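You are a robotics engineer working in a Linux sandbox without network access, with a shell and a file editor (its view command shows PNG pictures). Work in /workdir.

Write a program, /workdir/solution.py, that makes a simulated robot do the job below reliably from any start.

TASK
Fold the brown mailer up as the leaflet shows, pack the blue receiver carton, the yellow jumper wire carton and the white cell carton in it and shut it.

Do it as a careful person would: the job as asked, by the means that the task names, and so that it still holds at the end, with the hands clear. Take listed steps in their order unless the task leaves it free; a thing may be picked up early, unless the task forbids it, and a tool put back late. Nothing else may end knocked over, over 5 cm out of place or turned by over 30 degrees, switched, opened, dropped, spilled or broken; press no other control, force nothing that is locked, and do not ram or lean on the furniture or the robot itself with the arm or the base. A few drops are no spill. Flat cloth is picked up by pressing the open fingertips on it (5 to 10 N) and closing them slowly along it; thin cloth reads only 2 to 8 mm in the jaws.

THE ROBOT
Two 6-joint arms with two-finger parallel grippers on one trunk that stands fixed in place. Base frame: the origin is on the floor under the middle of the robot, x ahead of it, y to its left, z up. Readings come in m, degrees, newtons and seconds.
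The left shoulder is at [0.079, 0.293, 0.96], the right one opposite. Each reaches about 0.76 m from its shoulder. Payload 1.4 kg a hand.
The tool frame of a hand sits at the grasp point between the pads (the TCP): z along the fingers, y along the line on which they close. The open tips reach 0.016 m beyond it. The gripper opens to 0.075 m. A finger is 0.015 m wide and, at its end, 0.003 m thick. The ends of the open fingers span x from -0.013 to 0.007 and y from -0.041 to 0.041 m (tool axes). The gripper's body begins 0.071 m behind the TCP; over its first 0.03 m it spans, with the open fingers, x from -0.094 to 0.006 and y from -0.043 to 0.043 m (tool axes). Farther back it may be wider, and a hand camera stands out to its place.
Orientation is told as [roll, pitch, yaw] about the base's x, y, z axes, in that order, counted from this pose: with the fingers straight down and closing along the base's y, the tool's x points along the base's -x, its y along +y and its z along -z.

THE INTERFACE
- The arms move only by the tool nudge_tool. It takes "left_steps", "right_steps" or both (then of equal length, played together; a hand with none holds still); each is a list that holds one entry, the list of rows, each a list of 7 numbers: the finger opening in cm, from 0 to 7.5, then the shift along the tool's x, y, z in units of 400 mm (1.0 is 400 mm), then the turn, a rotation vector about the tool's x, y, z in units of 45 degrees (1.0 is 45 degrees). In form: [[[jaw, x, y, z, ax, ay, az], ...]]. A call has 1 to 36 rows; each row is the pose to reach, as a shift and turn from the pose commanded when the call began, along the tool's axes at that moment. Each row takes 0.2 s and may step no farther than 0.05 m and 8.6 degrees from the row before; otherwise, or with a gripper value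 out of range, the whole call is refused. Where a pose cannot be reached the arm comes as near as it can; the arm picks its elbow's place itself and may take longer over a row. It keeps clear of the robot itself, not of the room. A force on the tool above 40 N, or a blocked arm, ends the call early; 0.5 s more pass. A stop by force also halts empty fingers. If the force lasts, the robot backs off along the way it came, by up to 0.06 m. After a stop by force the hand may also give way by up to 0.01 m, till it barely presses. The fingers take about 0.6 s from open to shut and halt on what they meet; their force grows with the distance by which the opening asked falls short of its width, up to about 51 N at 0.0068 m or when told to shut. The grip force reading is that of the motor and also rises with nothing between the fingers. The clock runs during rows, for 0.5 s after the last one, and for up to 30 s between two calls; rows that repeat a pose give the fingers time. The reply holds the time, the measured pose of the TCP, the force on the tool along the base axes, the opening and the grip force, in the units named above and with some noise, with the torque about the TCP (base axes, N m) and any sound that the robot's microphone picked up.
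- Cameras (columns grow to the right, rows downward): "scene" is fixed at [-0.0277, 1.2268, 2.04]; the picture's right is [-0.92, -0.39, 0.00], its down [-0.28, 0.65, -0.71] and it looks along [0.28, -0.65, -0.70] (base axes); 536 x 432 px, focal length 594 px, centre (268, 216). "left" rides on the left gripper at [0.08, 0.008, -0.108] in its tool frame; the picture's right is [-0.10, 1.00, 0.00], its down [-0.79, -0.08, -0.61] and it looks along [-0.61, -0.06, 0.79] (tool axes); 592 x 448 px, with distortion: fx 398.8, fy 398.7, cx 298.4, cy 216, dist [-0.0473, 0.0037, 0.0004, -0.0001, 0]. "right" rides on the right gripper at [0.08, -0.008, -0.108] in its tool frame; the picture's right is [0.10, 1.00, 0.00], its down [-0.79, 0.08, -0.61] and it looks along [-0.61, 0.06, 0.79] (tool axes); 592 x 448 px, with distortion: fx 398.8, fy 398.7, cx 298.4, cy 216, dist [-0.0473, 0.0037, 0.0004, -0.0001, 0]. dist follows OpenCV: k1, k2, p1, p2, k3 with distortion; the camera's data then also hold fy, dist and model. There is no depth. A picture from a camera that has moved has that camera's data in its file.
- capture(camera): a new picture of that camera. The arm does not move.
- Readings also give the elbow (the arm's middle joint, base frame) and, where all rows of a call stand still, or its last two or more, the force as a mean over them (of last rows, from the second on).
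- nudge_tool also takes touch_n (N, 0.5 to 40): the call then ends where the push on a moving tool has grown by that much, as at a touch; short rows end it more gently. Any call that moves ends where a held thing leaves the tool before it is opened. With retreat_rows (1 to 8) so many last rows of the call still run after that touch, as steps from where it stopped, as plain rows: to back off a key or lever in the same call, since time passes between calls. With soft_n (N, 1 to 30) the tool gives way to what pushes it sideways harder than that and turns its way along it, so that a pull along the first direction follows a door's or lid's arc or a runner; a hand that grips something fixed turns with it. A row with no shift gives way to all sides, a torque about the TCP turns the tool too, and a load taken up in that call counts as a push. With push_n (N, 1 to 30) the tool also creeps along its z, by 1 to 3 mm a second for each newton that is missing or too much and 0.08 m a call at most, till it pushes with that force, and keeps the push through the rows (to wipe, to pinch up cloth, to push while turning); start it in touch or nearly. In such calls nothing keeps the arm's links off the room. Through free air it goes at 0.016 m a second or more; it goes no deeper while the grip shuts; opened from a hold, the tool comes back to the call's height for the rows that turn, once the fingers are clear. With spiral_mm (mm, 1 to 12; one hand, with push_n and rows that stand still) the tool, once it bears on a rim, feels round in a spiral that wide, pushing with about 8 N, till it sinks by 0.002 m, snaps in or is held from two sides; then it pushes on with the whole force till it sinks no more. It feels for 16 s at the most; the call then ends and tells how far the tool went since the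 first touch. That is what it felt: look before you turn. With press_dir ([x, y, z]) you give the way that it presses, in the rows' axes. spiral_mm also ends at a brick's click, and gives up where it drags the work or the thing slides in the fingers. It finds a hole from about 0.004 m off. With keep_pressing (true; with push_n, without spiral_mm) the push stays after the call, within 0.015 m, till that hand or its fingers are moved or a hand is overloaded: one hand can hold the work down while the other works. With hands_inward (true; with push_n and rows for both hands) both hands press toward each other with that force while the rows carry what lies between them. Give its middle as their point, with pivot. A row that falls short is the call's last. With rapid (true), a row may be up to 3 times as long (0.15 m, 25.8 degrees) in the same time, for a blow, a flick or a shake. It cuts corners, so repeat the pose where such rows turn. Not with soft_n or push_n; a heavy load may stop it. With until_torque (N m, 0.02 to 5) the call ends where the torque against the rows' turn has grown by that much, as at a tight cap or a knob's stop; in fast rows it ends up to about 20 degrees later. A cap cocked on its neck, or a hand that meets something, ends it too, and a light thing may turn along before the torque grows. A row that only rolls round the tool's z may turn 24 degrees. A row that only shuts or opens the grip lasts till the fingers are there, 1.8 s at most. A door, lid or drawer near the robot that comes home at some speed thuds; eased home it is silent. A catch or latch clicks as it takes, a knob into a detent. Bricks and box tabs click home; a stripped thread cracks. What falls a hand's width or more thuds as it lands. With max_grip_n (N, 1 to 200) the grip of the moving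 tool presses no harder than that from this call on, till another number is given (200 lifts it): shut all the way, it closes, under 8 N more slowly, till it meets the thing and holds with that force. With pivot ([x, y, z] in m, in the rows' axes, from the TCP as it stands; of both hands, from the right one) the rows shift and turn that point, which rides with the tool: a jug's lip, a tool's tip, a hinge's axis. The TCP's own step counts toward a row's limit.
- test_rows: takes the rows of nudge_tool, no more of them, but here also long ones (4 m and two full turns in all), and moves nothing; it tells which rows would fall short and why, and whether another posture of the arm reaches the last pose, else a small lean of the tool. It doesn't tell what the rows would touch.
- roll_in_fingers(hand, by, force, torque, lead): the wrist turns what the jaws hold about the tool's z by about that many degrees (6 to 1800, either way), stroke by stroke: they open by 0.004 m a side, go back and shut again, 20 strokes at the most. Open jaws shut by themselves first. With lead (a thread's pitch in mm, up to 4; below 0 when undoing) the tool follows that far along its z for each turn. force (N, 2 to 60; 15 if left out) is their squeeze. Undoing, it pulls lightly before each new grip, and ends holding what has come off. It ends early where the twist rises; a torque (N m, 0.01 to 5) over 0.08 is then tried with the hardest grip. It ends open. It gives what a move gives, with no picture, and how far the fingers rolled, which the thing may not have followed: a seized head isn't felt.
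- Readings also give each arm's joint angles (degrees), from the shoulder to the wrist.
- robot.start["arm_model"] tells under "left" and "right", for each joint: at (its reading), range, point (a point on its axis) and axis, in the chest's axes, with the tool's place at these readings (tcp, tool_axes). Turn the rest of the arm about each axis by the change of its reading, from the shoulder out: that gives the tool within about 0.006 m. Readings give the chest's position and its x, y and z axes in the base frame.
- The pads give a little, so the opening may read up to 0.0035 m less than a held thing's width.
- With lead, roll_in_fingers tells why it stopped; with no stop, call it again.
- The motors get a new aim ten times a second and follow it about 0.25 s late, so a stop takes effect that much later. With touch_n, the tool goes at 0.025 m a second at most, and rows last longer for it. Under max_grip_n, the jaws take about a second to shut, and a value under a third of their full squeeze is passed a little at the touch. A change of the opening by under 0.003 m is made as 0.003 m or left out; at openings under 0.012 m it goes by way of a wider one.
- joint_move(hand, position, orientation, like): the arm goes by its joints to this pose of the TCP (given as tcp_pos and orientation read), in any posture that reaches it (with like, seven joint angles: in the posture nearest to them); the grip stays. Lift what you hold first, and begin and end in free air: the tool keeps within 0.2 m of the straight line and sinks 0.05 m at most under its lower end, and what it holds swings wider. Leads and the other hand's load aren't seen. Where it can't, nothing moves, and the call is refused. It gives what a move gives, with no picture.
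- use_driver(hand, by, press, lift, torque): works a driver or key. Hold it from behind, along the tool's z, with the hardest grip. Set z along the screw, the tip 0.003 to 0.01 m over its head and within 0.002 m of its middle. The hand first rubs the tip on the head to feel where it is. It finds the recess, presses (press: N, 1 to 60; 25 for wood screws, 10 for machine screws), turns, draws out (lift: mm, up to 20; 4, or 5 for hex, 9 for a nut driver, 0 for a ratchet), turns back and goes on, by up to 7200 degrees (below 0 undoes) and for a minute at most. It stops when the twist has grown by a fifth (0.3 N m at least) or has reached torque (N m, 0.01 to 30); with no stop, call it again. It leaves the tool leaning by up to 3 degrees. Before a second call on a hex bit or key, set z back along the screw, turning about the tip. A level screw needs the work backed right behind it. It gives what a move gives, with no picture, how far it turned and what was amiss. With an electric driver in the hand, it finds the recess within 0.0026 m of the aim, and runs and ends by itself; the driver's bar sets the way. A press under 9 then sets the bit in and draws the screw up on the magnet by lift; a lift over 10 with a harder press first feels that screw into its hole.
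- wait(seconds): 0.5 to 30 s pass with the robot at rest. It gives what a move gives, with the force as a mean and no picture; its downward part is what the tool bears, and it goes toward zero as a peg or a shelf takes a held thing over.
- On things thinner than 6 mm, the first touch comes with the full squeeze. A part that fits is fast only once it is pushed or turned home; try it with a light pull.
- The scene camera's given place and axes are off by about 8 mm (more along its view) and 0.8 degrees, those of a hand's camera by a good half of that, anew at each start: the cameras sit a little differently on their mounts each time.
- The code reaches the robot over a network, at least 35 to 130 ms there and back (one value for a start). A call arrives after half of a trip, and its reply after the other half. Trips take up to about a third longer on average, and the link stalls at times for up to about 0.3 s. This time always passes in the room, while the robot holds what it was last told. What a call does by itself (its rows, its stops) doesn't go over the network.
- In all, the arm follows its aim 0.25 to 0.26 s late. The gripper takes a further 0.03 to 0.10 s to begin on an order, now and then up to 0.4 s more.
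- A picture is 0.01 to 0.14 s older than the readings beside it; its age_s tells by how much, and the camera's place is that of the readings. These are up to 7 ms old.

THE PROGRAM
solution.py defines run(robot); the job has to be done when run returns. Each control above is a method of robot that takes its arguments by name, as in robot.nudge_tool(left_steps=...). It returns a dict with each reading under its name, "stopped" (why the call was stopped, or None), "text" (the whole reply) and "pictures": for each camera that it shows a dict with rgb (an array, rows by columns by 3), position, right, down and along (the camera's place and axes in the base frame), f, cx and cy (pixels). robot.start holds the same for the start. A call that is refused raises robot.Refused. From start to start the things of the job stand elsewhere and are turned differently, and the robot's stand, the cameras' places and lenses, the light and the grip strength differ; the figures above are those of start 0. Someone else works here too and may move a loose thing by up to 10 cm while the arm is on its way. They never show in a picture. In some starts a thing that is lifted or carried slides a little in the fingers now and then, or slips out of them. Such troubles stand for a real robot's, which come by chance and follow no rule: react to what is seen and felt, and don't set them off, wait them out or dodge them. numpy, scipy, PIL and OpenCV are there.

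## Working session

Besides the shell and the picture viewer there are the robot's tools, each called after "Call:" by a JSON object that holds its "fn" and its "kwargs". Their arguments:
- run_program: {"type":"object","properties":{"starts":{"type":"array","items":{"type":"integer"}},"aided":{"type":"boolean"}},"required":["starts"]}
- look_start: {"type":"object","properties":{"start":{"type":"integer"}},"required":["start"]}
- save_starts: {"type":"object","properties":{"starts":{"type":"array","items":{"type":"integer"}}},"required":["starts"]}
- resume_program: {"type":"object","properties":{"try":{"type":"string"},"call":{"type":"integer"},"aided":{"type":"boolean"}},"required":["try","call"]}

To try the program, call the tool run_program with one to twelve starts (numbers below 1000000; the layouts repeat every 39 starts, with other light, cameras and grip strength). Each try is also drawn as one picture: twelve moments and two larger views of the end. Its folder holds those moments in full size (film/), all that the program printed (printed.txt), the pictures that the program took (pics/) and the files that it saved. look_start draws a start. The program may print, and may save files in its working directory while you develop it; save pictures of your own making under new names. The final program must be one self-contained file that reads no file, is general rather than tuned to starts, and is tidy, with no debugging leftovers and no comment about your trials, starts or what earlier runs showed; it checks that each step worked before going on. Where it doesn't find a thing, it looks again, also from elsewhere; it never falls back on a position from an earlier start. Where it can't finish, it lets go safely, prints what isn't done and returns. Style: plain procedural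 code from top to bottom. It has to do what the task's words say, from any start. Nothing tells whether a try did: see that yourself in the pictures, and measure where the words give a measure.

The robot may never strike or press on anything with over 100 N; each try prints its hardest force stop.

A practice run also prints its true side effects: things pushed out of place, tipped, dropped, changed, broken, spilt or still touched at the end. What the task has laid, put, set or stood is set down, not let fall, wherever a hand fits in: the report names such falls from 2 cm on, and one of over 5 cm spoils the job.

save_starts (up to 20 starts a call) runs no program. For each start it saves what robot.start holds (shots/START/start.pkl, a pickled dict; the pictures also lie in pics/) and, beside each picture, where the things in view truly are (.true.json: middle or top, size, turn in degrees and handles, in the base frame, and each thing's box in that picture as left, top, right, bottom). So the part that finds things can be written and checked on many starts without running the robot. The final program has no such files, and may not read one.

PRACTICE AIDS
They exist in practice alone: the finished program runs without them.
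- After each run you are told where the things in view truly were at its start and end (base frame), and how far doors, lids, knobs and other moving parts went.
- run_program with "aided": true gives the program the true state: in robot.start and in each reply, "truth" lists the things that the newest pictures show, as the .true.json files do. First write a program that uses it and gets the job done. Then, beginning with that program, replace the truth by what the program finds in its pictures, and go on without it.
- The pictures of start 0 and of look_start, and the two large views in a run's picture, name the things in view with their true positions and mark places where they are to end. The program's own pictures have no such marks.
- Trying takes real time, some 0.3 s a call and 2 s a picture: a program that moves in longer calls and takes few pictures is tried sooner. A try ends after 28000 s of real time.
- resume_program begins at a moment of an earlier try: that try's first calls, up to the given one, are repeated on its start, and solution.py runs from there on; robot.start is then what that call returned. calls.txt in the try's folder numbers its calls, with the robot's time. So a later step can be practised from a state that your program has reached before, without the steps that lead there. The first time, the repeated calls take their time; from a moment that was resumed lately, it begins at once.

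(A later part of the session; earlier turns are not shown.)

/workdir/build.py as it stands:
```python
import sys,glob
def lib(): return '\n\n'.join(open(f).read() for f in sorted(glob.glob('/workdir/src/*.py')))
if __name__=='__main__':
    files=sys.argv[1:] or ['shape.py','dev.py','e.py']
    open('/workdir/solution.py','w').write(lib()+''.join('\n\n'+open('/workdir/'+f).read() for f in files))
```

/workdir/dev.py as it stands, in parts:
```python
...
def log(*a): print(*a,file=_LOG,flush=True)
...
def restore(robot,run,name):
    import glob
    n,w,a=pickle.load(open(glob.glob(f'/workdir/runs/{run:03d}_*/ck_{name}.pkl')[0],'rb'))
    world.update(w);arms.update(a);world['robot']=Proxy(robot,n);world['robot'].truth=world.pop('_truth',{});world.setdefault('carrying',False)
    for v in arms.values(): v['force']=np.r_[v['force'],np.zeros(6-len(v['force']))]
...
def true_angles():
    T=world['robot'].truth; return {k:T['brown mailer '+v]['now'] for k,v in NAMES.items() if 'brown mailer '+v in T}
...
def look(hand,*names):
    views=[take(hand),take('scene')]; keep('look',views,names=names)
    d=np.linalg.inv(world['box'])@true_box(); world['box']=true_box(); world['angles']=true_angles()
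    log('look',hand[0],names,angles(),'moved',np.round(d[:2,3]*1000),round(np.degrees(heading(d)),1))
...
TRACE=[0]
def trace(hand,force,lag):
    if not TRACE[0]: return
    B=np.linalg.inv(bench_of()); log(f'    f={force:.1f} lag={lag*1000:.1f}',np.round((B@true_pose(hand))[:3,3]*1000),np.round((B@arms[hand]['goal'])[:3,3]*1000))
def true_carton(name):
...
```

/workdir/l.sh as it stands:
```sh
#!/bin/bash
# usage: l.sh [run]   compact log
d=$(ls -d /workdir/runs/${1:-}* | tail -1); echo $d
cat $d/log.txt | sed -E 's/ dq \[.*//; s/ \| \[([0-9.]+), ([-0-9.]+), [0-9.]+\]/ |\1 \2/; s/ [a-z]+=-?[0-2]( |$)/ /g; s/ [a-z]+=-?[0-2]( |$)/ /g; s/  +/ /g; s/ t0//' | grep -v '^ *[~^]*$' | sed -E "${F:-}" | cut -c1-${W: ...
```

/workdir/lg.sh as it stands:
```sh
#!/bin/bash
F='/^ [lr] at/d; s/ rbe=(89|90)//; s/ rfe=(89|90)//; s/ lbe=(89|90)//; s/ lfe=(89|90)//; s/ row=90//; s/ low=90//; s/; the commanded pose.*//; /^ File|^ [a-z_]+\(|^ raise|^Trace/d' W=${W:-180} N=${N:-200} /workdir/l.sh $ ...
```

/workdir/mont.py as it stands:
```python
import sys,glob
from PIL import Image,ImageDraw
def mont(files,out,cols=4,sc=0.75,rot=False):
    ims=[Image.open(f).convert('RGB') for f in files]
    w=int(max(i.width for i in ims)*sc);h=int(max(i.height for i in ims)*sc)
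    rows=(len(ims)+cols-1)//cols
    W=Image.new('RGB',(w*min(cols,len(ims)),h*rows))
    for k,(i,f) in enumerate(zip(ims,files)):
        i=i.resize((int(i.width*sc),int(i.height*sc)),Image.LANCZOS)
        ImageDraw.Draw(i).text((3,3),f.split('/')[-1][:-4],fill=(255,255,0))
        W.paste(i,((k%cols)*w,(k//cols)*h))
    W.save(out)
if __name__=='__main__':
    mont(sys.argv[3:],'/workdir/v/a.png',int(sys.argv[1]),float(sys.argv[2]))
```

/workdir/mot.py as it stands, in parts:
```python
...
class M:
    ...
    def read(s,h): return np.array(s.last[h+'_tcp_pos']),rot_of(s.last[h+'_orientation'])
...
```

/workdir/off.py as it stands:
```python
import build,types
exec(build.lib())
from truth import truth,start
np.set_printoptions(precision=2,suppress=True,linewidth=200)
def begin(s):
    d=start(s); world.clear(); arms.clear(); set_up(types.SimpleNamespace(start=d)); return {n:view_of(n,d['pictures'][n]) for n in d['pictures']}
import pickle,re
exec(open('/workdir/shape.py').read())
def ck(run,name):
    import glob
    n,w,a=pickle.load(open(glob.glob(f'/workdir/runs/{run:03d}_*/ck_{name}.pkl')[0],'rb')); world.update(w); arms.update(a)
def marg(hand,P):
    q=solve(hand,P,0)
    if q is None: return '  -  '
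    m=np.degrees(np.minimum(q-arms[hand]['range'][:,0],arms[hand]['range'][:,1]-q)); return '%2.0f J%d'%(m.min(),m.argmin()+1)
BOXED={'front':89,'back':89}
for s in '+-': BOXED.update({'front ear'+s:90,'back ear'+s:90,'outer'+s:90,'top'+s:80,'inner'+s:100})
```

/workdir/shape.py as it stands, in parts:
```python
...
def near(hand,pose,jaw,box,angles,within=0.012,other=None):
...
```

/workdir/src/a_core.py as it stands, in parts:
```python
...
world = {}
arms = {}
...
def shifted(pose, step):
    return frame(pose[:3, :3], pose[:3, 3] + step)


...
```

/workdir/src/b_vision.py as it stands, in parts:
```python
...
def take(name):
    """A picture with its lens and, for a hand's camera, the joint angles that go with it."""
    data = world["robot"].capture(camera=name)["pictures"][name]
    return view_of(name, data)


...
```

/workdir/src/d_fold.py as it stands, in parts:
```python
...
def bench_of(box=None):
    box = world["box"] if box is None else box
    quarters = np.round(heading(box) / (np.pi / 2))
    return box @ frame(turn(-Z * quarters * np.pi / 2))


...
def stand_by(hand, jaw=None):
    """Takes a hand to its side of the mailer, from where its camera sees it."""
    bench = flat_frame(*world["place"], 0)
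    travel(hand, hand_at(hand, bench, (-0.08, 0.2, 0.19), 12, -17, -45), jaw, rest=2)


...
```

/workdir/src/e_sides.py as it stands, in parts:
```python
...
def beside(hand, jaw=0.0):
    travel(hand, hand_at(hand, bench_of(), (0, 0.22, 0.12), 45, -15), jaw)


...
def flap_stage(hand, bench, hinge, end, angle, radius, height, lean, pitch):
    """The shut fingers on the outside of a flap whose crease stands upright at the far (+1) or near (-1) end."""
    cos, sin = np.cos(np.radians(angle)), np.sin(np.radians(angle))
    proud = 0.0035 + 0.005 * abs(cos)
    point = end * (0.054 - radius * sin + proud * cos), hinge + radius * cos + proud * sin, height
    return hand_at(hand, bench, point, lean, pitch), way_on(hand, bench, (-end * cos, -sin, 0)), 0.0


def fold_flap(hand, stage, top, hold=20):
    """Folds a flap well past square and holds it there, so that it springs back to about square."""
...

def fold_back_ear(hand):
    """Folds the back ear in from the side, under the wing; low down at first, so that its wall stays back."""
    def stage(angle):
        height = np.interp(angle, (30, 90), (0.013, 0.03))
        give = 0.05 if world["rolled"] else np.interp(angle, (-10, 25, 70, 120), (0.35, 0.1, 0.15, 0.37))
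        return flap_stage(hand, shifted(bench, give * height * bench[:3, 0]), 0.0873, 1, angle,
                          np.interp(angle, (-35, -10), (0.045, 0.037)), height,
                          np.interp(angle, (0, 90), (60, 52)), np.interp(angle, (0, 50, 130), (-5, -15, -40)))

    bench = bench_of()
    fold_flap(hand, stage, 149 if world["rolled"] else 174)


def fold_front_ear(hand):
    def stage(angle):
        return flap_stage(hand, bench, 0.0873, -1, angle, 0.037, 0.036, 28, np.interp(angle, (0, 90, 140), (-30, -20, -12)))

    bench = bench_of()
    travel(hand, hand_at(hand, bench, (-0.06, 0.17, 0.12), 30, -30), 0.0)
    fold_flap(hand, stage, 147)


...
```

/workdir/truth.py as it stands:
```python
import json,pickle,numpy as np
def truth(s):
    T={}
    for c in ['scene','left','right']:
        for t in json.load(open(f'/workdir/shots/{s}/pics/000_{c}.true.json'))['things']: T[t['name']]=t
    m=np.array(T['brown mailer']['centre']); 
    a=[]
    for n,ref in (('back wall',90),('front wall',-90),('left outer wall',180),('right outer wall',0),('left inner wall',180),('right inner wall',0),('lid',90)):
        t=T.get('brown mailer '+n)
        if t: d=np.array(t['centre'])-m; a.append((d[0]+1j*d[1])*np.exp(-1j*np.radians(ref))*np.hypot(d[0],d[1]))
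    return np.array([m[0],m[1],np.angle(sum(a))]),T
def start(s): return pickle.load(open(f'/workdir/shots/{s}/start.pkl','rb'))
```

Call:
{"fn": "run_program", "kwargs": {"starts": [1,4,8,18], "aided": true}}

```text
start 1: the program ran to its end; ended at 754 s after 350 calls; force stops 0; side effects: spares box front is still touched; picture: runs/078_start1/film.png
truly, at the start (base frame, m): brown mailer middle [0.479, 0.162, 0.741], turned -154.0 degrees; blue receiver carton middle [0.353, -0.124, 0.748], turned -116.0 degrees; brown mailer inside top [0.481, 0.158, 0.743], turned -154.0 degrees; yellow jumper wire carton middle [0.319, -0.046, 0.748], turned -89.0 degrees; white cell carton middle [0.675, -0.135, 0.749], turned 18.0 degrees; brown mailer right lid wing middle [0.46, -0.036, 0.741], turned to 0.0 degrees (shut 90.0, open 0.0); brown mailer right front ear middle [0.342, 0.189, 0.741], turned to -0.0 degrees (shut 90.0, open 0.0); brown mailer right back ear middle [0.415, 0.038, 0.741], turned to 0.0 degrees (shut 90.0, open 0.0); brown mailer right wall top middle [0.337, 0.093, 0.741], turned to 0.0 degrees (shut 90.0, open 0.0); brown mailer right inner wall middle [0.306, 0.079, 0.741], turned to 0.0 degrees (shut 90.0, open 0.0); brown mailer right outer wall middle [0.368, 0.108, 0.741], turned to -0.0 degrees (shut 90.0, open 0.0); brown mailer front wall middle [0.442, 0.238, 0.741], turned to 0.0 degrees (shut 90.0, open 0.0); brown mailer lid middle [0.552, 0.009, 0.741], turned to -0.0 degrees (shut 90.0, open 0.0); brown mailer tuck flap middle [0.587, -0.064, 0.741], turned to -0.0 degrees (shut 90.0, open 0.0); brown mailer back wall middle [0.516, 0.084, 0.741], turned to -0.0 degrees (shut 90.0, open 0.0); brown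 mailer left front ear middle [0.543, 0.286, 0.741], turned to -0.0 degrees (shut 90.0, open 0.0)
truly, at the end (base frame, m): brown mailer middle [0.411, 0.106, 0.742], turned -92.0 degrees; brown mailer inside top [0.415, 0.106, 0.743], turned -92.0 degrees; yellow jumper wire carton middle [0.494, -0.139, 0.748], turned -87.0 degrees; white cell carton middle [0.675, -0.135, 0.749], turned 18.0 degrees; brown mailer front wall middle [0.357, 0.107, 0.773], turned to 90.1 degrees (shut 90.0, open 0.0); brown mailer right inner wall middle [0.408, 0.022, 0.775], turned to 98.5 degrees (shut 90.0, open 0.0); brown mailer right outer wall middle [0.408, 0.015, 0.773], turned to 89.6 degrees (shut 90.0, open 0.0); brown mailer right wall top middle [0.408, 0.018, 0.805], turned to 80.8 degrees (shut 90.0, open 0.0); brown mailer left front ear middle [0.36, 0.219, 0.772], turned to -0.8 degrees (shut 90.0, open 0.0); brown mailer right back ear middle [0.487, 0.016, 0.771], turned to 89.1 degrees (shut 90.0, open 0.0); brown mailer left wall top middle [0.416, 0.263, 0.742], turned to 0.0 degrees (shut 90.0, open 0.0); brown mailer left outer wall middle [0.414, 0.228, 0.742], turned to 0.3 degrees (shut 90.0, open 0.0); brown mailer left inner wall middle [0.417, 0.297, 0.742], turned to -0.2 degrees (shut 90.0, open 0.0); brown mailer back wall middle [0.496, 0.103, 0.748], turned to 11.0 degrees (shut 90.0, open 0.0); brown mailer left back ear middle [0.498, 0.214, 0.747], turned to -1.0 degrees (shut 90.0, open 0.0); brown mailer lid middle [0.578, 0.101, 0.763], turned to -0.6 degrees (shut 90.0, open 0.0)
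truly, parts that move: brown mailer right lid wing turns from 90 (shut) to 0 (open) degrees: 0 at the start, 0 to 0.2 on the way, 0.2 at the end; brown mailer right front ear turns from 90 (shut) to 0 (open) degrees: -0 at the start, -7.1 to 146.6 on the way, 89.5 at the end; brown mailer right back ear turns from 90 (shut) to 0 (open) degrees: 0 at the start, -27.9 to 120.5 on the way, 89.1 at the end; brown mailer right wall top turns from 90 (shut) to 0 (open) degrees: 0 at the start, -0.1 to 97.5 on the way, 80.8 at the end; brown mailer right inner wall turns from 90 (shut) to 0 (open) degrees: 0 at the start, 0 to 112.1 on the way, 98.5 at the end; brown mailer right outer wall turns from 90 (shut) to 0 (open) degrees: -0 at the start, -0 to 90.4 on the way, 89.6 at the end; brown mailer front wall turns from 90 (shut) to 0 (open) degrees: 0 at the start, -0.1 to 138.3 on the way, 90.1 at the end; brown mailer lid turns from 90 (shut) to 0 (open) degrees: -0 at the start, -2.3 to 9.8 on the way, -0.6 at the end

start 4: the program ran to its end; ended at 29 s after 23 calls; force stops 0; side effects: none; picture: runs/078_start4/film.png
truly, at the start (base frame, m): brown mailer middle [0.445, 0.165, 0.741], turned -142.0 degrees; blue receiver carton middle [0.335, -0.152, 0.748], turned -153.0 degrees; brown mailer inside top [0.448, 0.161, 0.743], turned -142.0 degrees; yellow jumper wire carton middle [0.429, -0.136, 0.748], turned 48.0 degrees; white cell carton middle [0.553, -0.133, 0.749], turned 88.0 degrees; brown mailer right front ear middle [0.306, 0.163, 0.741], turned to -0.0 degrees (shut 90.0, open 0.0); brown mailer right outer wall middle [0.348, 0.09, 0.741], turned to -0.0 degrees (shut 90.0, open 0.0); brown mailer right wall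 top middle [0.321, 0.068, 0.741], turned to -0.0 degrees (shut 90.0, open 0.0); brown mailer right inner wall middle [0.294, 0.047, 0.741], turned to -0.0 degrees (shut 90.0, open 0.0); brown mailer front wall middle [0.393, 0.232, 0.741], turned to 0.0 degrees (shut 90.0, open 0.0); brown mailer right back ear middle [0.409, 0.03, 0.741], turned to 0.0 degrees (shut 90.0, open 0.0); brown mailer right lid wing middle [0.468, -0.033, 0.741], turned to 0.0 degrees (shut 90.0, open 0.0); brown mailer back wall middle [0.498, 0.097, 0.741], turned to -0.0 degrees (shut 90.0, open 0.0); brown mailer left front ear middle [0.482, 0.299, 0.741], turned to -0.0 degrees (shut 90.0, open 0.0); brown mailer left outer wall middle [0.542, 0.239, 0.741], turned to -0.0 degrees (shut 90.0, open 0.0); brown mailer lid middle [0.549, 0.03, 0.741], turned to -0.0 degrees (shut 90.0, open 0.0)
truly, at the end (base frame, m): brown mailer middle [0.445, 0.165, 0.741], turned -142.0 degrees; blue receiver carton middle [0.335, -0.152, 0.748], turned -153.0 degrees; brown mailer inside top [0.448, 0.161, 0.743], turned -142.0 degrees; yellow jumper wire carton middle [0.429, -0.136, 0.748], turned 48.0 degrees; white cell carton middle [0.553, -0.133, 0.749], turned 88.0 degrees; brown mailer front wall middle [0.393, 0.232, 0.741], turned to 0.0 degrees (shut 90.0, open 0.0); brown mailer right front ear middle [0.306, 0.163, 0.741], turned to -0.0 degrees (shut 90.0, open 0.0); brown mailer left front ear middle [0.482, 0.299, 0.741], turned to -0.0 degrees (shut 90.0, open 0.0); brown mailer right outer wall middle [0.348, 0.09, 0.741], turned to -0.0 degrees (shut 90.0, open 0.0); brown mailer right wall top middle [0.321, 0.068, 0.741], turned to -0.0 degrees (shut 90.0, open 0.0);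 brown mailer right inner wall middle [0.294, 0.047, 0.741], turned to -0.0 degrees (shut 90.0, open 0.0); brown mailer left outer wall middle [0.542, 0.239, 0.741], turned to -0.0 degrees (shut 90.0, open 0.0); brown mailer left wall top middle [0.57, 0.261, 0.741], turned to 0.0 degrees (shut 90.0, open 0.0); brown mailer left inner wall middle [0.597, 0.282, 0.741], turned to 0.0 degrees (shut 90.0, open 0.0); brown mailer back wall middle [0.498, 0.097, 0.741], turned to -0.0 degrees (shut 90.0, open 0.0); brown mailer right back ear middle [0.409, 0.03, 0.741], turned to 0.0 degrees (shut 90.0, open 0.0)
truly, parts that move: brown mailer right front ear turns from 90 (shut) to 0 (open) degrees: -0 at the start, -0 to -0 on the way, -0 at the end; brown mailer right outer wall turns from 90 (shut) to 0 (open) degrees: -0 at the start, -0 to -0 on the way, -0 at the end; brown mailer right wall top turns from 90 (shut) to 0 (open) degrees: -0 at the start, -0 to -0 on the way, -0 at the end; brown mailer right inner wall turns from 90 (shut) to 0 (open) degrees: -0 at the start, -0 to -0 on the way, -0 at the end; brown mailer front wall turns from 90 (shut) to 0 (open) degrees: 0 at the start, 0 to 0 on the way, 0 at the end; brown mailer right back ear turns from 90 (shut) to 0 (open) degrees: 0 at the start, 0 to 0 on the way, 0 at the end; brown mailer right lid wing turns from 90 (shut) to 0 (open) degrees: 0 at the start, 0 to 0 on the way, 0 at the end; brown mailer back wall turns from 90 (shut) to 0 (open) degrees: -0 at the start, -0 to -0 on the way, -0 at the end

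start 8: the program ran to its end; ended at 422 s after 163 calls; force stops 0; side effects: none; picture: runs/078_start8/film.png
truly, at the start (base frame, m): brown mailer middle [0.325, 0.103, 0.741], turned -52.0 degrees; blue receiver carton middle [0.2, -0.078, 0.748], turned 163.0 degrees; brown mailer inside top [0.328, 0.106, 0.743], turned -52.0 degrees; yellow jumper wire carton middle [0.316, -0.124, 0.748], turned -95.0 degrees; white cell carton middle [0.55, -0.083, 0.749], turned -110.0 degrees; brown mailer back wall middle [0.392, 0.156, 0.741], turned to -0.0 degrees (shut 90.0, open 0.0); brown mailer left outer wall middle [0.249, 0.2, 0.741], turned to -0.0 degrees (shut 90.0, open 0.0); brown mailer front wall middle [0.258, 0.051, 0.741], turned to 0.0 degrees (shut 90.0, open 0.0); brown mailer left back ear middle [0.322, 0.243, 0.741], turned to 0.0 degrees (shut 90.0, open 0.0); brown mailer left front ear middle [0.19, 0.139, 0.741], turned to -0.0 degrees (shut 90.0, open 0.0); brown mailer left wall top middle [0.227, 0.227, 0.741], turned to 0.0 degrees (shut 90.0, open 0.0); brown mailer right outer wall middle [0.4, 0.007, 0.741], turned to -0.0 degrees (shut 90.0, open 0.0); brown mailer left inner wall middle [0.206, 0.254, 0.741], turned to 0.0 degrees (shut 90.0, open 0.0); brown mailer right back ear middle [0.459, 0.068, 0.741], turned to 0.0 degrees (shut 90.0, open 0.0); brown mailer right front ear middle [0.327, -0.036, 0.741], turned to -0.0 degrees (shut 90.0, open 0.0); brown mailer lid middle [0.458, 0.208, 0.741], turned to -0.0 degrees (shut 90.0, open 0.0)
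truly, at the end (base frame, m): brown mailer middle [0.397, 0.13, 0.741], turned 0.0 degrees; blue receiver carton middle [0.2, -0.078, 0.748], turned 163.0 degrees; brown mailer inside top [0.397, 0.134, 0.743], turned 0.0 degrees; yellow jumper wire carton middle [0.316, -0.124, 0.748], turned -95.0 degrees; white cell carton middle [0.557, -0.135, 0.749], turned -115.0 degrees; brown mailer left front ear middle [0.286, 0.072, 0.771], turned to -0.9 degrees (shut 90.0, open 0.0); brown mailer left outer wall middle [0.275, 0.13, 0.742], turned to 0.1 degrees (shut 90.0, open 0.0); brown mailer front wall middle [0.397, 0.073, 0.773], turned to 83.8 degrees (shut 90.0, open 0.0); brown mailer left wall top middle [0.24, 0.13, 0.742], turned to -0.0 degrees (shut 90.0, open 0.0); brown mailer left back ear middle [0.286, 0.198, 0.769], turned to -12.9 degrees (shut 90.0, open 0.0); brown mailer left inner wall middle [0.206, 0.129, 0.742], turned to -0.0 degrees (shut 90.0, open 0.0); brown mailer left lid wing middle [0.294, 0.218, 0.852], turned to 0.0 degrees (shut 90.0, open 0.0); brown mailer back wall middle [0.397, 0.193, 0.772], turned to 73.0 degrees (shut 90.0, open 0.0); brown mailer lid middle [0.397, 0.218, 0.852], turned to -0.6 degrees (shut 90.0, open 0.0); brown mailer tuck flap middle [0.397, 0.242, 0.928], turned to 0.7 degrees (shut 90.0, open 0.0); brown mailer right front ear middle [0.509, 0.073, 0.771], turned to -0.9 degrees (shut 90.0, open 0.0)
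truly, parts that move: brown mailer back wall turns from 90 (shut) to 0 (open) degrees: -0 at the start, -0 to 147.9 on the way, 73 at the end; brown mailer left outer wall turns from 90 (shut) to 0 (open) degrees: -0 at the start, -0 to 0.2 on the way, 0.1 at the end; brown mailer front wall turns from 90 (shut) to 0 (open) degrees: 0 at the start, 0 to 140.6 on the way, 83.8 at the end; brown mailer left back ear turns from 90 (shut) to 0 (open) degrees: 0 at the start, -31.8 to 0.1 on the way, -12.9 at the end; brown mailer left front ear turns from 90 (shut) to 0 (open) degrees: -0 at the start, -11.8 to 0.1 on the way, -0.9 at the end; brown mailer left wall top turns from 90 (shut) to 0 (open) degrees: 0 at the start, 0 to 0 on the way, -0 at the end; brown mailer right outer wall turns from 90 (shut) to 0 (open) degrees: -0 at the start, -0 to -0 on the way, 0 at the end; brown mailer left inner wall turns from 90 (shut) to 0 (open) degrees: 0 at the start, 0 to 0 on the way, -0 at the end

start 18: the program ran to its end; ended at 28 s after 23 calls; force stops 0; side effects: none; picture: runs/078_start18/film.png
truly, at the start (base frame, m): brown mailer middle [0.5, 0.179, 0.741], turned 177.0 degrees; blue receiver carton middle [0.289, -0.176, 0.748], turned 48.0 degrees; brown mailer inside top [0.499, 0.175, 0.743], turned 177.0 degrees; yellow jumper wire carton middle [0.346, -0.081, 0.748], turned -59.0 degrees; white cell carton middle [0.585, -0.161, 0.749], turned 119.0 degrees; brown mailer right inner wall middle [0.308, 0.19, 0.741], turned to 0.0 degrees (shut 90.0, open 0.0); brown mailer right wall top middle [0.343, 0.188, 0.741], turned to 0.0 degrees (shut 90.0, open 0.0); brown mailer right outer wall middle [0.377, 0.186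, 0.741], turned to -0.0 degrees (shut 90.0, open 0.0); brown mailer right back ear middle [0.384, 0.101, 0.741], turned to 0.0 degrees (shut 90.0, open 0.0); brown mailer right front ear middle [0.393, 0.269, 0.741], turned to -0.0 degrees (shut 90.0, open 0.0); brown mailer right lid wing middle [0.387, 0.015, 0.741], turned to 0.0 degrees (shut 90.0, open 0.0); brown mailer back wall middle [0.495, 0.093, 0.741], turned to -0.0 degrees (shut 90.0, open 0.0); brown mailer tuck flap middle [0.485, -0.071, 0.741], turned to -0.0 degrees (shut 90.0, open 0.0); brown mailer lid middle [0.49, 0.009, 0.741], turned to -0.0 degrees (shut 90.0, open 0.0); brown mailer front wall middle [0.505, 0.264, 0.741], turned to 0.0 degrees (shut 90.0, open 0.0); brown mailer left back ear middle [0.606, 0.088, 0.741], turned to 0.0 degrees (shut 90.0, open 0.0)
truly, at the end (base frame, m): brown mailer middle [0.5, 0.179, 0.741], turned 177.0 degrees; blue receiver carton middle [0.289, -0.176, 0.748], turned 48.0 degrees; brown mailer inside top [0.499, 0.175, 0.743], turned 177.0 degrees; yellow jumper wire carton middle [0.346, -0.081, 0.748], turned -59.0 degrees; white cell carton middle [0.585, -0.161, 0.749], turned 119.0 degrees; brown mailer right front ear middle [0.393, 0.269, 0.741], turned to -0.0 degrees (shut 90.0, open 0.0); brown mailer right inner wall middle [0.308, 0.19, 0.741], turned to 0.0 degrees (shut 90.0, open 0.0); brown mailer right wall top middle [0.343, 0.188, 0.741], turned to 0.0 degrees (shut 90.0, open 0.0); brown mailer right outer wall middle [0.377, 0.186, 0.741], turned to -0.0 degrees (shut 90.0, open 0.0); steel parts dish middle [0.13, -0.62, 0.781], turned 180.0 degrees; brown mailer front wall middle [0.505, 0.264, 0.741], turned to 0.0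 degrees (shut 90.0, open 0.0); brown mailer right back ear middle [0.384, 0.101, 0.741], turned to 0.0 degrees (shut 90.0, open 0.0); top left desk drawer middle [0.001, -0.406, 0.618], slid to 0.0 (shut 0.0, open 0.33); brown mailer back wall middle [0.495, 0.093, 0.741], turned to -0.0 degrees (shut 90.0, open 0.0); brown mailer right lid wing middle [0.387, 0.015, 0.741], turned to 0.0 degrees (shut 90.0, open 0.0); brown mailer tuck flap middle [0.485, -0.071, 0.741], turned to -0.0 degrees (shut 90.0, open 0.0)
truly, parts that move: brown mailer right inner wall turns from 90 (shut) to 0 (open) degrees: 0 at the start, 0 to 0 on the way, 0 at the end; brown mailer right wall top turns from 90 (shut) to 0 (open) degrees: 0 at the start, 0 to 0 on the way, 0 at the end; brown mailer right outer wall turns from 90 (shut) to 0 (open) degrees: -0 at the start, -0 to -0 on the way, -0 at the end; brown mailer right back ear turns from 90 (shut) to 0 (open) degrees: 0 at the start, 0 to 0 on the way, 0 at the end; brown mailer right front ear turns from 90 (shut) to 0 (open) degrees: -0 at the start, -0 to -0 on the way, -0 at the end; brown mailer right lid wing turns from 90 (shut) to 0 (open) degrees: 0 at the start, 0 to 0 on the way, 0 at the end; brown mailer back wall turns from 90 (shut) to 0 (open) degrees: -0 at the start, -0 to -0 on the way, -0 at the end; brown mailer tuck flap turns from 90 (shut) to 0 (open) degrees: -0 at the start, -0 to -0 on the way, -0 at the end
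```

```bash
cd /workdir; for r in 078 079 080 081; do ./lg.sh $r | grep -v "^way" | tail -12 | cut -c1-170; done
```

```text
 ?? arms 45 mm apart body f+; commanded 5 body f+
 ?? arms 36 mm apart body f+; commanded 2 body f+
 ?? arms 30 mm apart body f+; commanded 1 body f+
 ?? arms 26 mm apart body f+; commanded 1 body f+
 ?? arms 21 mm apart body f+; commanded 4 body f+
 ?? arms 20 mm apart body f+; commanded 6 body f+
over bw=73 fw=138 lbe=-13 lfe=-6 rbe=-13 rfe=-6 |0.397 0.129 0.0
look r ('front', 'back') bw=73 fw=84 lbe=-13 rbe=-13 |0.397 0.13 0.0 moved [0. 4.] 0.0
CK front 156
 ! 159 left hand out of reach, approached as far as the arm can: row 2 (row 2: the arm would meet the robot's body; short by 0.009 m and 0.0 degrees)
<run_path>.Hindered: a pose was out of reach
fail bw=73 fw=84 lbe=-13 |0.397 0.13 0.0


ls: cannot access '/workdir/runs/079*': No such file or directory
cat: /log.txt: No such file or directory
tail: cannot open '/printed.txt' for reading: No such file or directory
ls: cannot access '/workdir/runs/080*': No such file or directory
cat: /log.txt: No such file or directory
tail: cannot open '/printed.txt' for reading: No such file or directory
ls: cannot access '/workdir/runs/081*': No such file or directory
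cat: /log.txt: No such file or directory
tail: cannot open '/printed.txt' for reading: No such file or directory
```

```bash
cd /workdir && cat l.sh; cat > lg.sh <<'E'
#!/bin/bash
# lg.sh [run prefix] : compact logs of all tries of a run (default: newest)
r=${1:-$(ls /workdir/runs | tail -1 | cut -c1-3)}
for d in /workdir/runs/${r}*; do echo "== $(basename $d)"
sed -E 's/ +/ /g; /^ [lr] at/d; s/ rbe=(89|90)//; s/ rfe=(89|90)//; s/ lbe=(89|90)//; s/ lfe=(89|90)//; s/ row=90//; s/ low=90//; s/; the commanded pose.*//; /^ File|^ [a-z_]+\(|^ raise|^Trace|^$|^way/d' $d/log.txt | grep -Ev "${V:-^XXX}" | grep -E "${G:-.}" | cut -c1-${W:-170} | tail -${N:-200}; tail -5 $d/printed.txt; done
E
V='\?\? arms' ./lg.sh 078
```

```text
#!/bin/bash
# usage: l.sh [run]   compact log
d=$(ls -d /workdir/runs/${1:-}* | tail -1); echo $d
cat $d/log.txt | sed -E 's/ dq \[.*//; s/ \| \[([0-9.]+), ([-0-9.]+), [0-9.]+\]/ |\1 \2/; s/ [a-z]+=-?[0-2]( |$)/ /g; s/ [a-z]+=-?[0-2]( |$)/ /g; s/  +/ /g; s/ t0//' | grep -v '^ *[~^]*$' | sed -E "${F:-}" | cut -c1-${W:-170} | tail -${N:-150}; tail -5 $d/printed.txt | cut -c1-200
== 078_start1
found 0.7849701642990112 8 1.075266514901935 [0.4676 0.1718] -153.02062194255717
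CK found 34
drag blue [ 0.3477 -0.1164 0.757 ] [ 0.3464 -0.14 0.757 ]
carton blue [ 0.3491 -0.1314] moved [-1. 9.] -1
drag yellow [ 0.3121 -0.0391 0.756 ] [ 0.4664 -0.14 0.756 ]
carton yellow [ 0.489 -0.1284] moved [23. 11.] 2
stroke {'left': array([-0.11 , -0.083, 0. ]), 'right': array([0.11 , 0.083, 0. ])}
look r () | [0.448, 0.172, 0.742] -113.0 t0 moved [-21. -3.] 3.5
stroke {'left': array([-0.125, 0. , 0. ]), 'right': array([0.19, 0. , 0. ])}
look r () | [0.43, 0.169, 0.742] -81.0 t0 moved [-21. 8.] -5.7
stroke {'left': array([-0.11 , 0.083, 0. ]), 'right': array([ 0.11 , -0.083, 0. ])}
look r () | [0.43, 0.158, 0.742] -43.0 t0 moved [-12. 18.] -1.6
stroke {'left': array([-0.105, 0.175, 0. ]), 'right': array([ 0.11 , -0.083, 0. ])}
look r () | [0.437, 0.133, 0.742] 3.0 t0 moved [-4. 12.] 3.9
CK placed 97
look l () | [0.437, 0.133, 0.742] 3.0 t0 moved [ 0. -0.] 0.0
raised bw=107 ld=10 tf=4 | [0.437, 0.133, 0.741] 3.0 t0
over bw=143 lbe=-16 ld=1 rbe=-16 tf=1 | [0.437, 0.133, 0.741] 3.0 t0
over bw=147 lbe=-28 ld=-2 rbe=-28 tf=1 | [0.437, 0.133, 0.741] 3.0 t0
look l ('back',) bw=87 lbe=-14 rbe=-14 tf=1 | [0.437, 0.133, 0.741] 3.0 t0 moved [ 0. -0.] 0.4
CK back 140
tipped bw=73 lbe=-11 rbe=-11 tf=1 | [0.437, 0.139, 0.761] 3.0 t19
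held bw=72 fw=12 lbe=-10 rbe=-11 tf=1 | [0.437, 0.136, 0.741] 3.0 t0
over bw=73 fw=136 lbe=-10 lfe=-2 rbe=-11 rfe=-2 | [0.437, 0.137, 0.741] 3.0 t0
look r ('front', 'back') bw=73 fw=82 lbe=-10 lfe=-1 rbe=-11 rfe=-1 | [0.437, 0.138, 0.741] 3.0 t0 moved [1. 5.] 0.2
CK front 177
front 0.0023
CK round 187
look r ('back',) bw=74 fw=89 lbe=-11 lfe=-1 rbe=-11 rfe=-1 | [0.439, 0.146, 0.742] -91.0 t0 moved [ 0. -2.] -0.1
flap fw=90 lfe=-1 rbe=113 rfe=-1 | [0.438, 0.151, 0.741] -88.0 t0
look r ('back', 'back ear+') bw=9 fw=90 lbe=-1 lfe=-1 rbe=68 rfe=-1 | [0.437, 0.151, 0.742] -89.0 t0 moved [-5. -2.] 2.3
flap bw=9 fw=90 lfe=-1 rbe=68 rfe=142 | [0.437, 0.151, 0.742] -89.0 t0
look r ('back', 'back ear+', 'front ear+') bw=9 fw=90 lbe=-1 lfe=-1 rbe=67 rfe=88 | [0.437, 0.15, 0.742] -90.0 t0 moved [ 1. -0.] -0.7
CK ears+ 235
upright bw=13 fw=90 lbe=-1 lfe=-1 rbe=118 rfe=88 | [0.437, 0.151, 0.741] -89.0 t0
let bw=11 fw=90 lbe=-1 lfe=-1 rbe=83 rfe=88 riw=1 row=40 rwt=1 | [0.438, 0.152, 0.742] -89.0 t0
r75 bw=11 fw=90 lbe=-1 lfe=-1 riw=12 rwt=60 | [0.438, 0.152, 0.741] -89.0 t0
r155 bw=11 fw=90 lfe=-1 rbe=88 riw=58 row=89 rwt=98 | [0.437, 0.151, 0.742] -90.0 t0
 ! 274 stopped in row 3 (right hand): the held thing left the tool
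 ! 280 stopped in row 3 (right hand): the held thing left the tool
j13 back=12.0 top+=69.9 inner+=106.6 w [0.0024, 0.0128] clicks 0
pinched back=12.1 top+=68.6 inner+=111.5 w [0.0024, 0.0084] clicks 0
CK astride+ 288
hard back=12.1 top+=68.4 inner+=111.7 w [0.075, 0.0084] clicks 0
palm back=12.3 top+=70.9 inner+=109.3 w [0.075, 0.0089] clicks 0
 ! 297 heard: click, click
eased back=12.3 top+=79.9 inner+=100.5 w [0.075, 0.0097] clicks 2
home back=12.3 top+=80.0 inner+=100.4 w [0.075, 0.0091] clicks 2
look r ('outer+', 'inner+') bw=12 fw=90 lbe=-2 lfe=-1 riw=99 rwt=80 | [0.433, 0.143, 0.753] -87.0 t11 moved [10. -4.] 2.6
CK right 306
front 0.0023
look l ('back',) bw=12 fw=90 lbe=-1 lfe=-1 ld=-1 riw=98 rwt=81 | [0.411, 0.105, 0.742] -92.0 t0 moved [16. -9.] -0.5
flap bw=11 fw=90 lbe=-1 lfe=-1 riw=98 rwt=81 | [0.411, 0.106, 0.742] -92.0 t0
look l ('back', 'back ear-') bw=11 fw=90 lbe=-1 lfe=-1 riw=98 rwt=81 | [0.411, 0.106, 0.742] -92.0 t0 moved [-0. -0.] -0.0
 ! 346 left hand out of reach, approached as far as the arm can: row 2 (row 2: the arm would meet the robot's body; short by 0.01 m and 0.0 degrees)
 ~~~~~~~~~~~~~~^^^^^^
 ~~~~~~~~~^^^^^^^^^^^^^^^^^^
 ~~^^^^^^^^^^^^^^^^^^^^^^^^^^^^^^^^^^^^^^^^
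 ~~~~^^^^^^^^^^^^^^^^^^^^^^^^^^^^^^^^^^^^^^^
 ~~~~~^^^^^^^^^^^^^^^^^^^^^^^^^^
 ~~~~^^^^^^^^^^^^^^^^^^^^^^^^^^^^^^^^^^^^^^^^^^^^^^^^^^^^^^^^^^^^^^^^^^^^^^^^^^^^^^^^^^^^^^^^^^
<run_path>.Hindered: a pose was out of reach
fail bw=11 fw=90 lbe=-1 lfe=-1 riw=98 rwt=81 | [0.411, 0.106, 0.742] -92.0 t0
== 078_start18
 ~~~~~~~~~~~~~~~~~~~~~^^
 ~~~~~~~~~~~^^
 ~~~~~~~~~~~~~~^^^^^^
 ways, lags = np.array(arm["lags"]).transpose(1, 2, 0)
 ~~~~~~~~~~~~~~~~~~~~~~~~~~~~~~~^^^^^^^^^
ValueError: axes don't match array
fail | [0.5, 0.179, 0.741] 177.0 t0
== 078_start4
 ~~~~~~~~~~~~~~~~~~~~~^^
 ~~~~~~~~~~~^^
 ~~~~~~~~~~~~~~^^^^^^
 ways, lags = np.array(arm["lags"]).transpose(1, 2, 0)
 ~~~~~~~~~~~~~~~~~~~~~~~~~~~~~~~^^^^^^^^^
ValueError: axes don't match array
fail | [0.445, 0.165, 0.741] -142.0 t0
== 078_start8
found 0.6136531829833984 11 1.2987479784393137 [0.3248 0.1034] -52.08000913193307
CK found 42
drag white [ 0.5497 -0.0834 0.758 ] [ 0.55 -0.14 0.758]
carton white [ 0.5566 -0.1354] moved [5. 7.] -5
stroke {'left': array([-0.105, 0.175, 0. ]), 'right': array([0.125, 0. , 0. ])}
look r () | [0.359, 0.111, 0.742] -28.0 t0 moved [-0. -2.] -1.9
stroke {'left': array([-0.105, 0.175, 0. ]), 'right': array([ 0.11 , -0.083, 0. ])}
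look r () | [0.397, 0.128, 0.742] 0.0 t0 moved [-3. -2.] -0.1
CK placed 74
look l () | [0.397, 0.128, 0.742] 0.0 t0 moved [0. 0.] 0.0
raised bw=108 ld=10 tf=4 | [0.397, 0.128, 0.741] 0.0 t0
over bw=144 lbe=-18 ld=1 rbe=-18 tf=1 | [0.397, 0.128, 0.741] 0.0 t0
over bw=148 lbe=-32 ld=-4 rbe=-32 tf=1 | [0.397, 0.126, 0.741] 0.0 t0
look l ('back',) bw=88 lbe=-16 rbe=-16 tf=1 | [0.397, 0.126, 0.741] 0.0 t0 moved [ 0. -2.] 0.0
CK back 119
tipped bw=73 lbe=-13 rbe=-13 tf=1 | [0.397, 0.133, 0.763] 0.0 t20
held bw=73 fw=14 lbe=-13 rbe=-13 tf=1 | [0.397, 0.129, 0.741] 0.0 t0
over bw=73 fw=138 lbe=-13 lfe=-6 rbe=-13 rfe=-6 | [0.397, 0.129, 0.741] 0.0 t0
look r ('front', 'back') bw=73 fw=84 lbe=-13 lfe=-1 rbe=-13 rfe=-1 | [0.397, 0.13, 0.741] 0.0 t0 moved [0. 4.] 0.0
CK front 156
 ! 159 left hand out of reach, approached as far as the arm can: row 2 (row 2: the arm would meet the robot's body; short by 0.009 m and 0.0 degrees)
 ~~~~~~~~~~^^^^^^^^^^^^^^^^^^^^^
 ~~~~~~~~~~^^^^^^^^^^^^^^^^^^^^^^^^^^^^^^^^
 ~~^^^^^^^^^^^^^^^^^^^^^^^^^^^^^^^^
 ~~~~^^^^^^^^^^^^^^^^^^^^^^^^^^^^^^^^^^^^^^^
 ~~~~~^^^^^^^^^^^^^^^^^^^^^^^^^^
 ~~~~^^^^^^^^^^^^^^^^^^^^^^^^^^^^^^^^^^^^^^^^^^^^^^^^^^^^^^^^^^^^^^^^^^^^^^^^^^^^^^^^^^^^^^^^^^
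<run_path>.Hindered: a pose was out of reach
fail bw=73 fw=84 lbe=-13 lfe=-1 rfe=-1 tf=1 | [0.397, 0.13, 0.741] 0.0 t0
```

```bash
cd /workdir/runs/078_start1 && ls s0*| tr '\n' ' '; grep -n -B3 -A6 "^flap" log.txt | head -20 | cut -c1-220
```

```text
s001_search_r.png s001_search_s.png s002_search_r.png s002_search_s.png s003_search_r.png s003_search_s.png s004_carton_r.png s004_carton_s.png s005_carton_r.png s005_carton_s.png s006_look_r.png s006_look_s.png s007_look_r.png s007_look_s.png s008_look_r.png s008_look_s.png s009_look_r.png s009_look_s.png s010_look_l.png s010_look_s.png s011_raised_s.png s012_over_s.png s013_over_s.png s014_look_l.png s014_look_s.png s015_tipped_s.png s016_held_s.png s017_over_s.png s018_look_r.png s018_look_s.png s019_look_r.png s019_look_s.png s020_flap_s.png s021_look_r.png s021_look_s.png s022_flap_s.png s023_look_r.png s023_look_s.png s024_upright_s.png s025_let_s.png s026_r75_s.png s027_r155_s.png s028_look_r.png s028_look_s.png s029_look_l.png s029_look_s.png s030_flap_s.png s031_look_l.png s031_look_s.png s032_fail_s.png s033_fail_l.png s034_fail_r.png 44-CK round 187
45-look r ('back',) bw=74 fw=89 lbe=-11 lfe=-1 rbe=-11 rfe=-1 | [0.439, 0.146, 0.742] -91.0 t0 moved [ 0. -2.] -0.1
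46-    r at [ 59.3 -42.1  33.6] goal [ 52.8 -51.4  30. ] dq [-0.4  1.7 -1.   0.8 -0.1 -0.5] F [-6.9, -3.5, 5.5]
47:flap fw=90 lfe=-1 rbe=113 rfe=-1 | [0.438, 0.151, 0.741] -88.0 t0
48-look r ('back', 'back ear+') bw=9 fw=90 lbe=-1 lfe=-1 rbe=68 rfe=-1 | [0.437, 0.151, 0.742] -89.0 t0 moved [-5. -2.] 2.3
49-    r at [-23.  -57.2  39. ] goal [-27.4 -60.5  36. ] dq [ 1.   2.  -1.8  1.6 -2.1  1.2] F [-5.6, -6.0, 0.9]
50:flap bw=9 fw=90 lfe=-1 rbe=68 rfe=142 | [0.437, 0.151, 0.742] -89.0 t0
51-look r ('back', 'back ear+', 'front ear+') bw=9 fw=90 lbe=-1 lfe=-1 rbe=67 rfe=88 | [0.437, 0.15, 0.742] -90.0 t0 moved [ 1. -0.] -0.7
52-CK ears+ 235
53-    r at [ 59.9 -78.7  24. ] goal [ 61.5 -71.7  33.9] dq [ 1.4 -2.1  1.5 -1.1 -0.1  1.2] F [11.0, 1.6, -3.8]
54-upright bw=13 fw=90 lbe=-1 lfe=-1 rbe=118 rfe=88 | [0.437, 0.151, 0.741] -89.0 t0
55-    r at [  -1.6 -207.8  102.3] goal [   0.  -206.2  104.6] dq [-0.3 -1.3  0.7  2.2 -1.4 -1.1] F [4.8, 2.5, -2.5]
56-let bw=11 fw=90 lbe=-1 lfe=-1 rbe=83 rfe=88 riw=1 row=40 rwt=1 | [0.438, 0.152, 0.742] -89.0 t0
--
73-front 0.0023
74-look l ('back',) bw=12 fw=90 lbe=-1 lfe=-1 ld=-1 rbe=89 riw=98 row=90 rwt=81 | [0.411, 0.105, 0.742] -92.0 t0 moved [16. -9.] -0.5
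75-    l at [32.4 59.7 30.5] goal [29.8 59.6 30. ] dq [ 0.3  1.3 -0.8 -0.8  0.6  0.9] F [-2.6, 1.7, 4.3]
76:flap bw=11 fw=90 lbe=-1 lfe=-1 rbe=89 riw=98 row=90 rwt=81 | [0.411, 0.106, 0.742] -92.0 t0
77-look l ('back', 'back ear-') bw=11 fw=90 lbe=-1 lfe=-1 rbe=89 riw=98 row=90 rwt=81 | [0.411, 0.106, 0.742] -92.0 t0 moved [-0. -0.] -0.0
78-  ! 346  left hand out of reach, approached as far as the arm can: row 2 (row 2: the arm would meet the robot's body; short by 0.01 m and 0.0 degrees)
```

```bash
cd /workdir/runs/078_start1 && python3 ../../mont.py 3 1 s019_look_r.png s019_look_s.png s020_flap_s.png s021_look_r.png s021_look_s.png s029_look_l.png; sed -n 186,215p calls.txt | cut -c1-100
```

```text
186 477.6 s nudge_tool
187 479.4 s nudge_tool
188 482.8 s nudge_tool
189 482.8 s capture
190 482.9 s capture
191 486.5 s nudge_tool
192 488.1 s nudge_tool
193 490.1 s nudge_tool
194 491.1 s nudge_tool
195 492.6 s nudge_tool
196 493.5 s nudge_tool
197 494.5 s nudge_tool
198 495.5 s nudge_tool
199 496.5 s nudge_tool
200 497.4 s nudge_tool
201 498.6 s nudge_tool
202 499.6 s nudge_tool
203 500.6 s nudge_tool
204 501.6 s nudge_tool
205 502.5 s nudge_tool
206 503.5 s nudge_tool
207 504.6 s nudge_tool
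208 505.6 s nudge_tool
209 505.6 s capture
210 526.2 s wait
211 529.6 s nudge_tool
212 533.8 s nudge_tool
213 533.8 s capture
214 533.9 s capture
215 537.7 s nudge_tool
```

View /workdir/v/a.png

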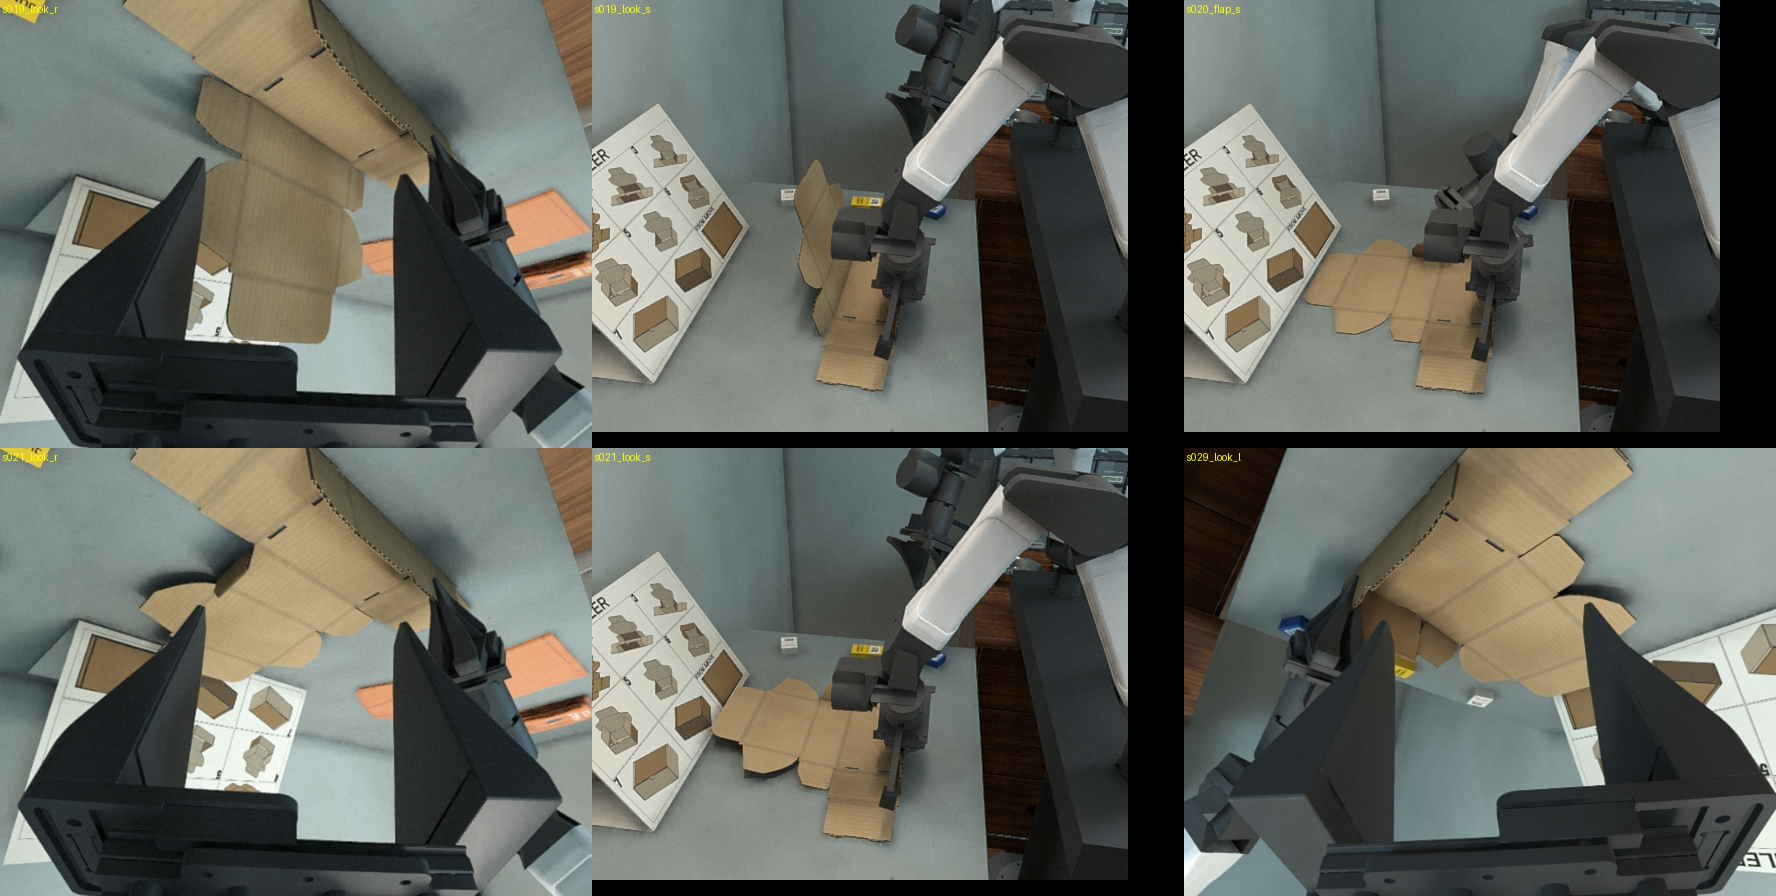

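```bash
cd /workdir && sed -i "s|glob.glob(f'/workdir/runs/{run:03d}_\*/ck_{name}.pkl')|glob.glob(f'/workdir/runs/{run if isinstance(run,str) else \"%03d_*\"%run}/ck_{name}.pkl')|" off.py dev.py && grep -n "glob.glob" off.py dev.py && cat > o1.py <<'E'
from off import *
ck('078_start1','round')
b=bench_of(); hand='right'
for h,l1,p1 in ((0.017,52,-40),(0.017,45,-35),(0.017,55,-30)):
  print(h,l1,p1)
  for a in (-35,0,30,60,90,110,130,150):
    ang={'front':89,'back':88,'back ear+':a}
    P=flap_stage(hand,b,0.0873,1,a,0.037,h,np.interp(a,(0,90),(60,l1)),np.interp(a,(0,50,130),(-5,-15,p1)))[0]
    print(a,near(hand,P,0,world['box'],ang,0.014,arms['left']['goal']))
E
python3 o1.py
```

```text
off.py:11:    n,w,a=pickle.load(open(glob.glob(f'/workdir/runs/{run if isinstance(run,str) else "%03d_*"%run}/ck_{name}.pkl')[0],'rb')); world.update(w); arms.update(a)
dev.py:22:    n,w,a=pickle.load(open(glob.glob(f'/workdir/runs/{run if isinstance(run,str) else "%03d_*"%run}/ck_{name}.pkl')[0],'rb'))
0.017 52 -40
-35 back ear+:-1(f-8)
0 back ear+:-1(f+12) outer+:12(f-0)
30 back ear+:-1(f+0) outer+:12(f-0)
60 back ear+:-1(f+0) outer+:11(f-0)
90 base:11(f-0) back ear+:-1(f+0) outer+:11(f-0) table:14(f-)
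110 base:10(f-0) back ear+:2(f+0) table:13(f-)
130 base:10(f-0) front ear+:5(body99) back ear+:4(f+0) table:13(f-)
150 base:10(f-0) front ear+:7(body107) back ear+:4(f+0) wing+:3(f+72) table:13(f-)
0.017 45 -35
-35 back ear+:-1(f-8)
0 back ear+:-1(f+12) outer+:12(f-0)
30 back ear+:-1(f+0) outer+:12(f-0)
60 back ear+:-1(f+0) outer+:11(f-0)
90 base:11(f-0) back ear+:-1(f+0) wing+:6(body83) outer+:11(f-0) table:14(f-)
110 base:10(f-0) back ear+:2(f+0) wing+:0(body83) table:13(f-)
130 base:10(f-0) front ear+:14(body99) back ear+:3(f+0) wing+:-1(f+72) table:13(f-)
150 base:10(f-0) back ear+:4(f+0) wing+:-1(body83) table:13(f-)
0.017 55 -30
-35 back ear+:-1(f-8)
0 back ear+:-1(f+12) outer+:12(f-0)
30 back ear+:-1(f+0) outer+:12(f-0)
60 back ear+:-1(f+0) outer+:11(f-0)
90 base:11(f-0) back ear+:-1(f+0) outer+:11(f-0) table:14(f-)
110 base:11(f-0) back ear+:3(f+0) wing+:12(body83) table:14(f-)
130 base:10(f-0) back ear+:4(f+0) wing+:6(body83) table:13(f-)
150 base:10(f-0) back:13(f+32) back ear+:4(f+0) wing+:1(body83) table:13(f-)
```

```bash
cd /workdir && python3 - <<'E'
p='src/e_sides.py'; s=open(p).read()
i=s.index('def fold_back_ear'); j=s.index('def fold_front_ear')
s=s[:i]+'''def fold_back_ear(hand):
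    """Folds the back ear in from the side, under the wing; low down, so that its wall stays upright."""
    def stage(angle):
        height = np.interp(angle, (0, 60, 100, 150), (0.014, 0.018, 0.018, 0.023))
        give = 0.001 if world["rolled"] else np.interp(angle, (-10, 25, 100, 150), (0.0045, 0.002, 0.002, 0.004))
        return flap_stage(hand, shifted(bench, give * bench[:3, 0]), 0.0873, 1, angle,
                          np.interp(angle, (-35, -10), (0.045, 0.037)), height,
                          np.interp(angle, (0, 90), (60, 54)), np.interp(angle, (0, 50, 130), (-5, -15, -39)))

    bench = bench_of()
    fold_flap(hand, stage, 149 if world["rolled"] else 158)


'''+s[j:]
open(p,'w').write(s)
p='dev.py'; s=open(p).read()
s=s.replace("""B=np.linalg.inv(bench_of()); log(f'    f=""","""take('scene'); take(hand); a=true_angles(); B=np.linalg.inv(bench_of()); log(' '.join(f'{k}={a[k]:.0f}' for k in TRACE[0]),f'    f=""")
open(p,'w').write(s)
E
cat > e.py <<'E'
@guarded
def run(robot):
    restore(robot,'078_start1','round'); hand='right'
    stand_by(hand,0.075); look(hand); beside(hand); TRACE[0]=('back','back ear+','wing+','front ear+')
    fold_back_ear(hand); stand_by(hand,0.075); look(hand)
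E
python3 build.py
```

```text
(no output)
```

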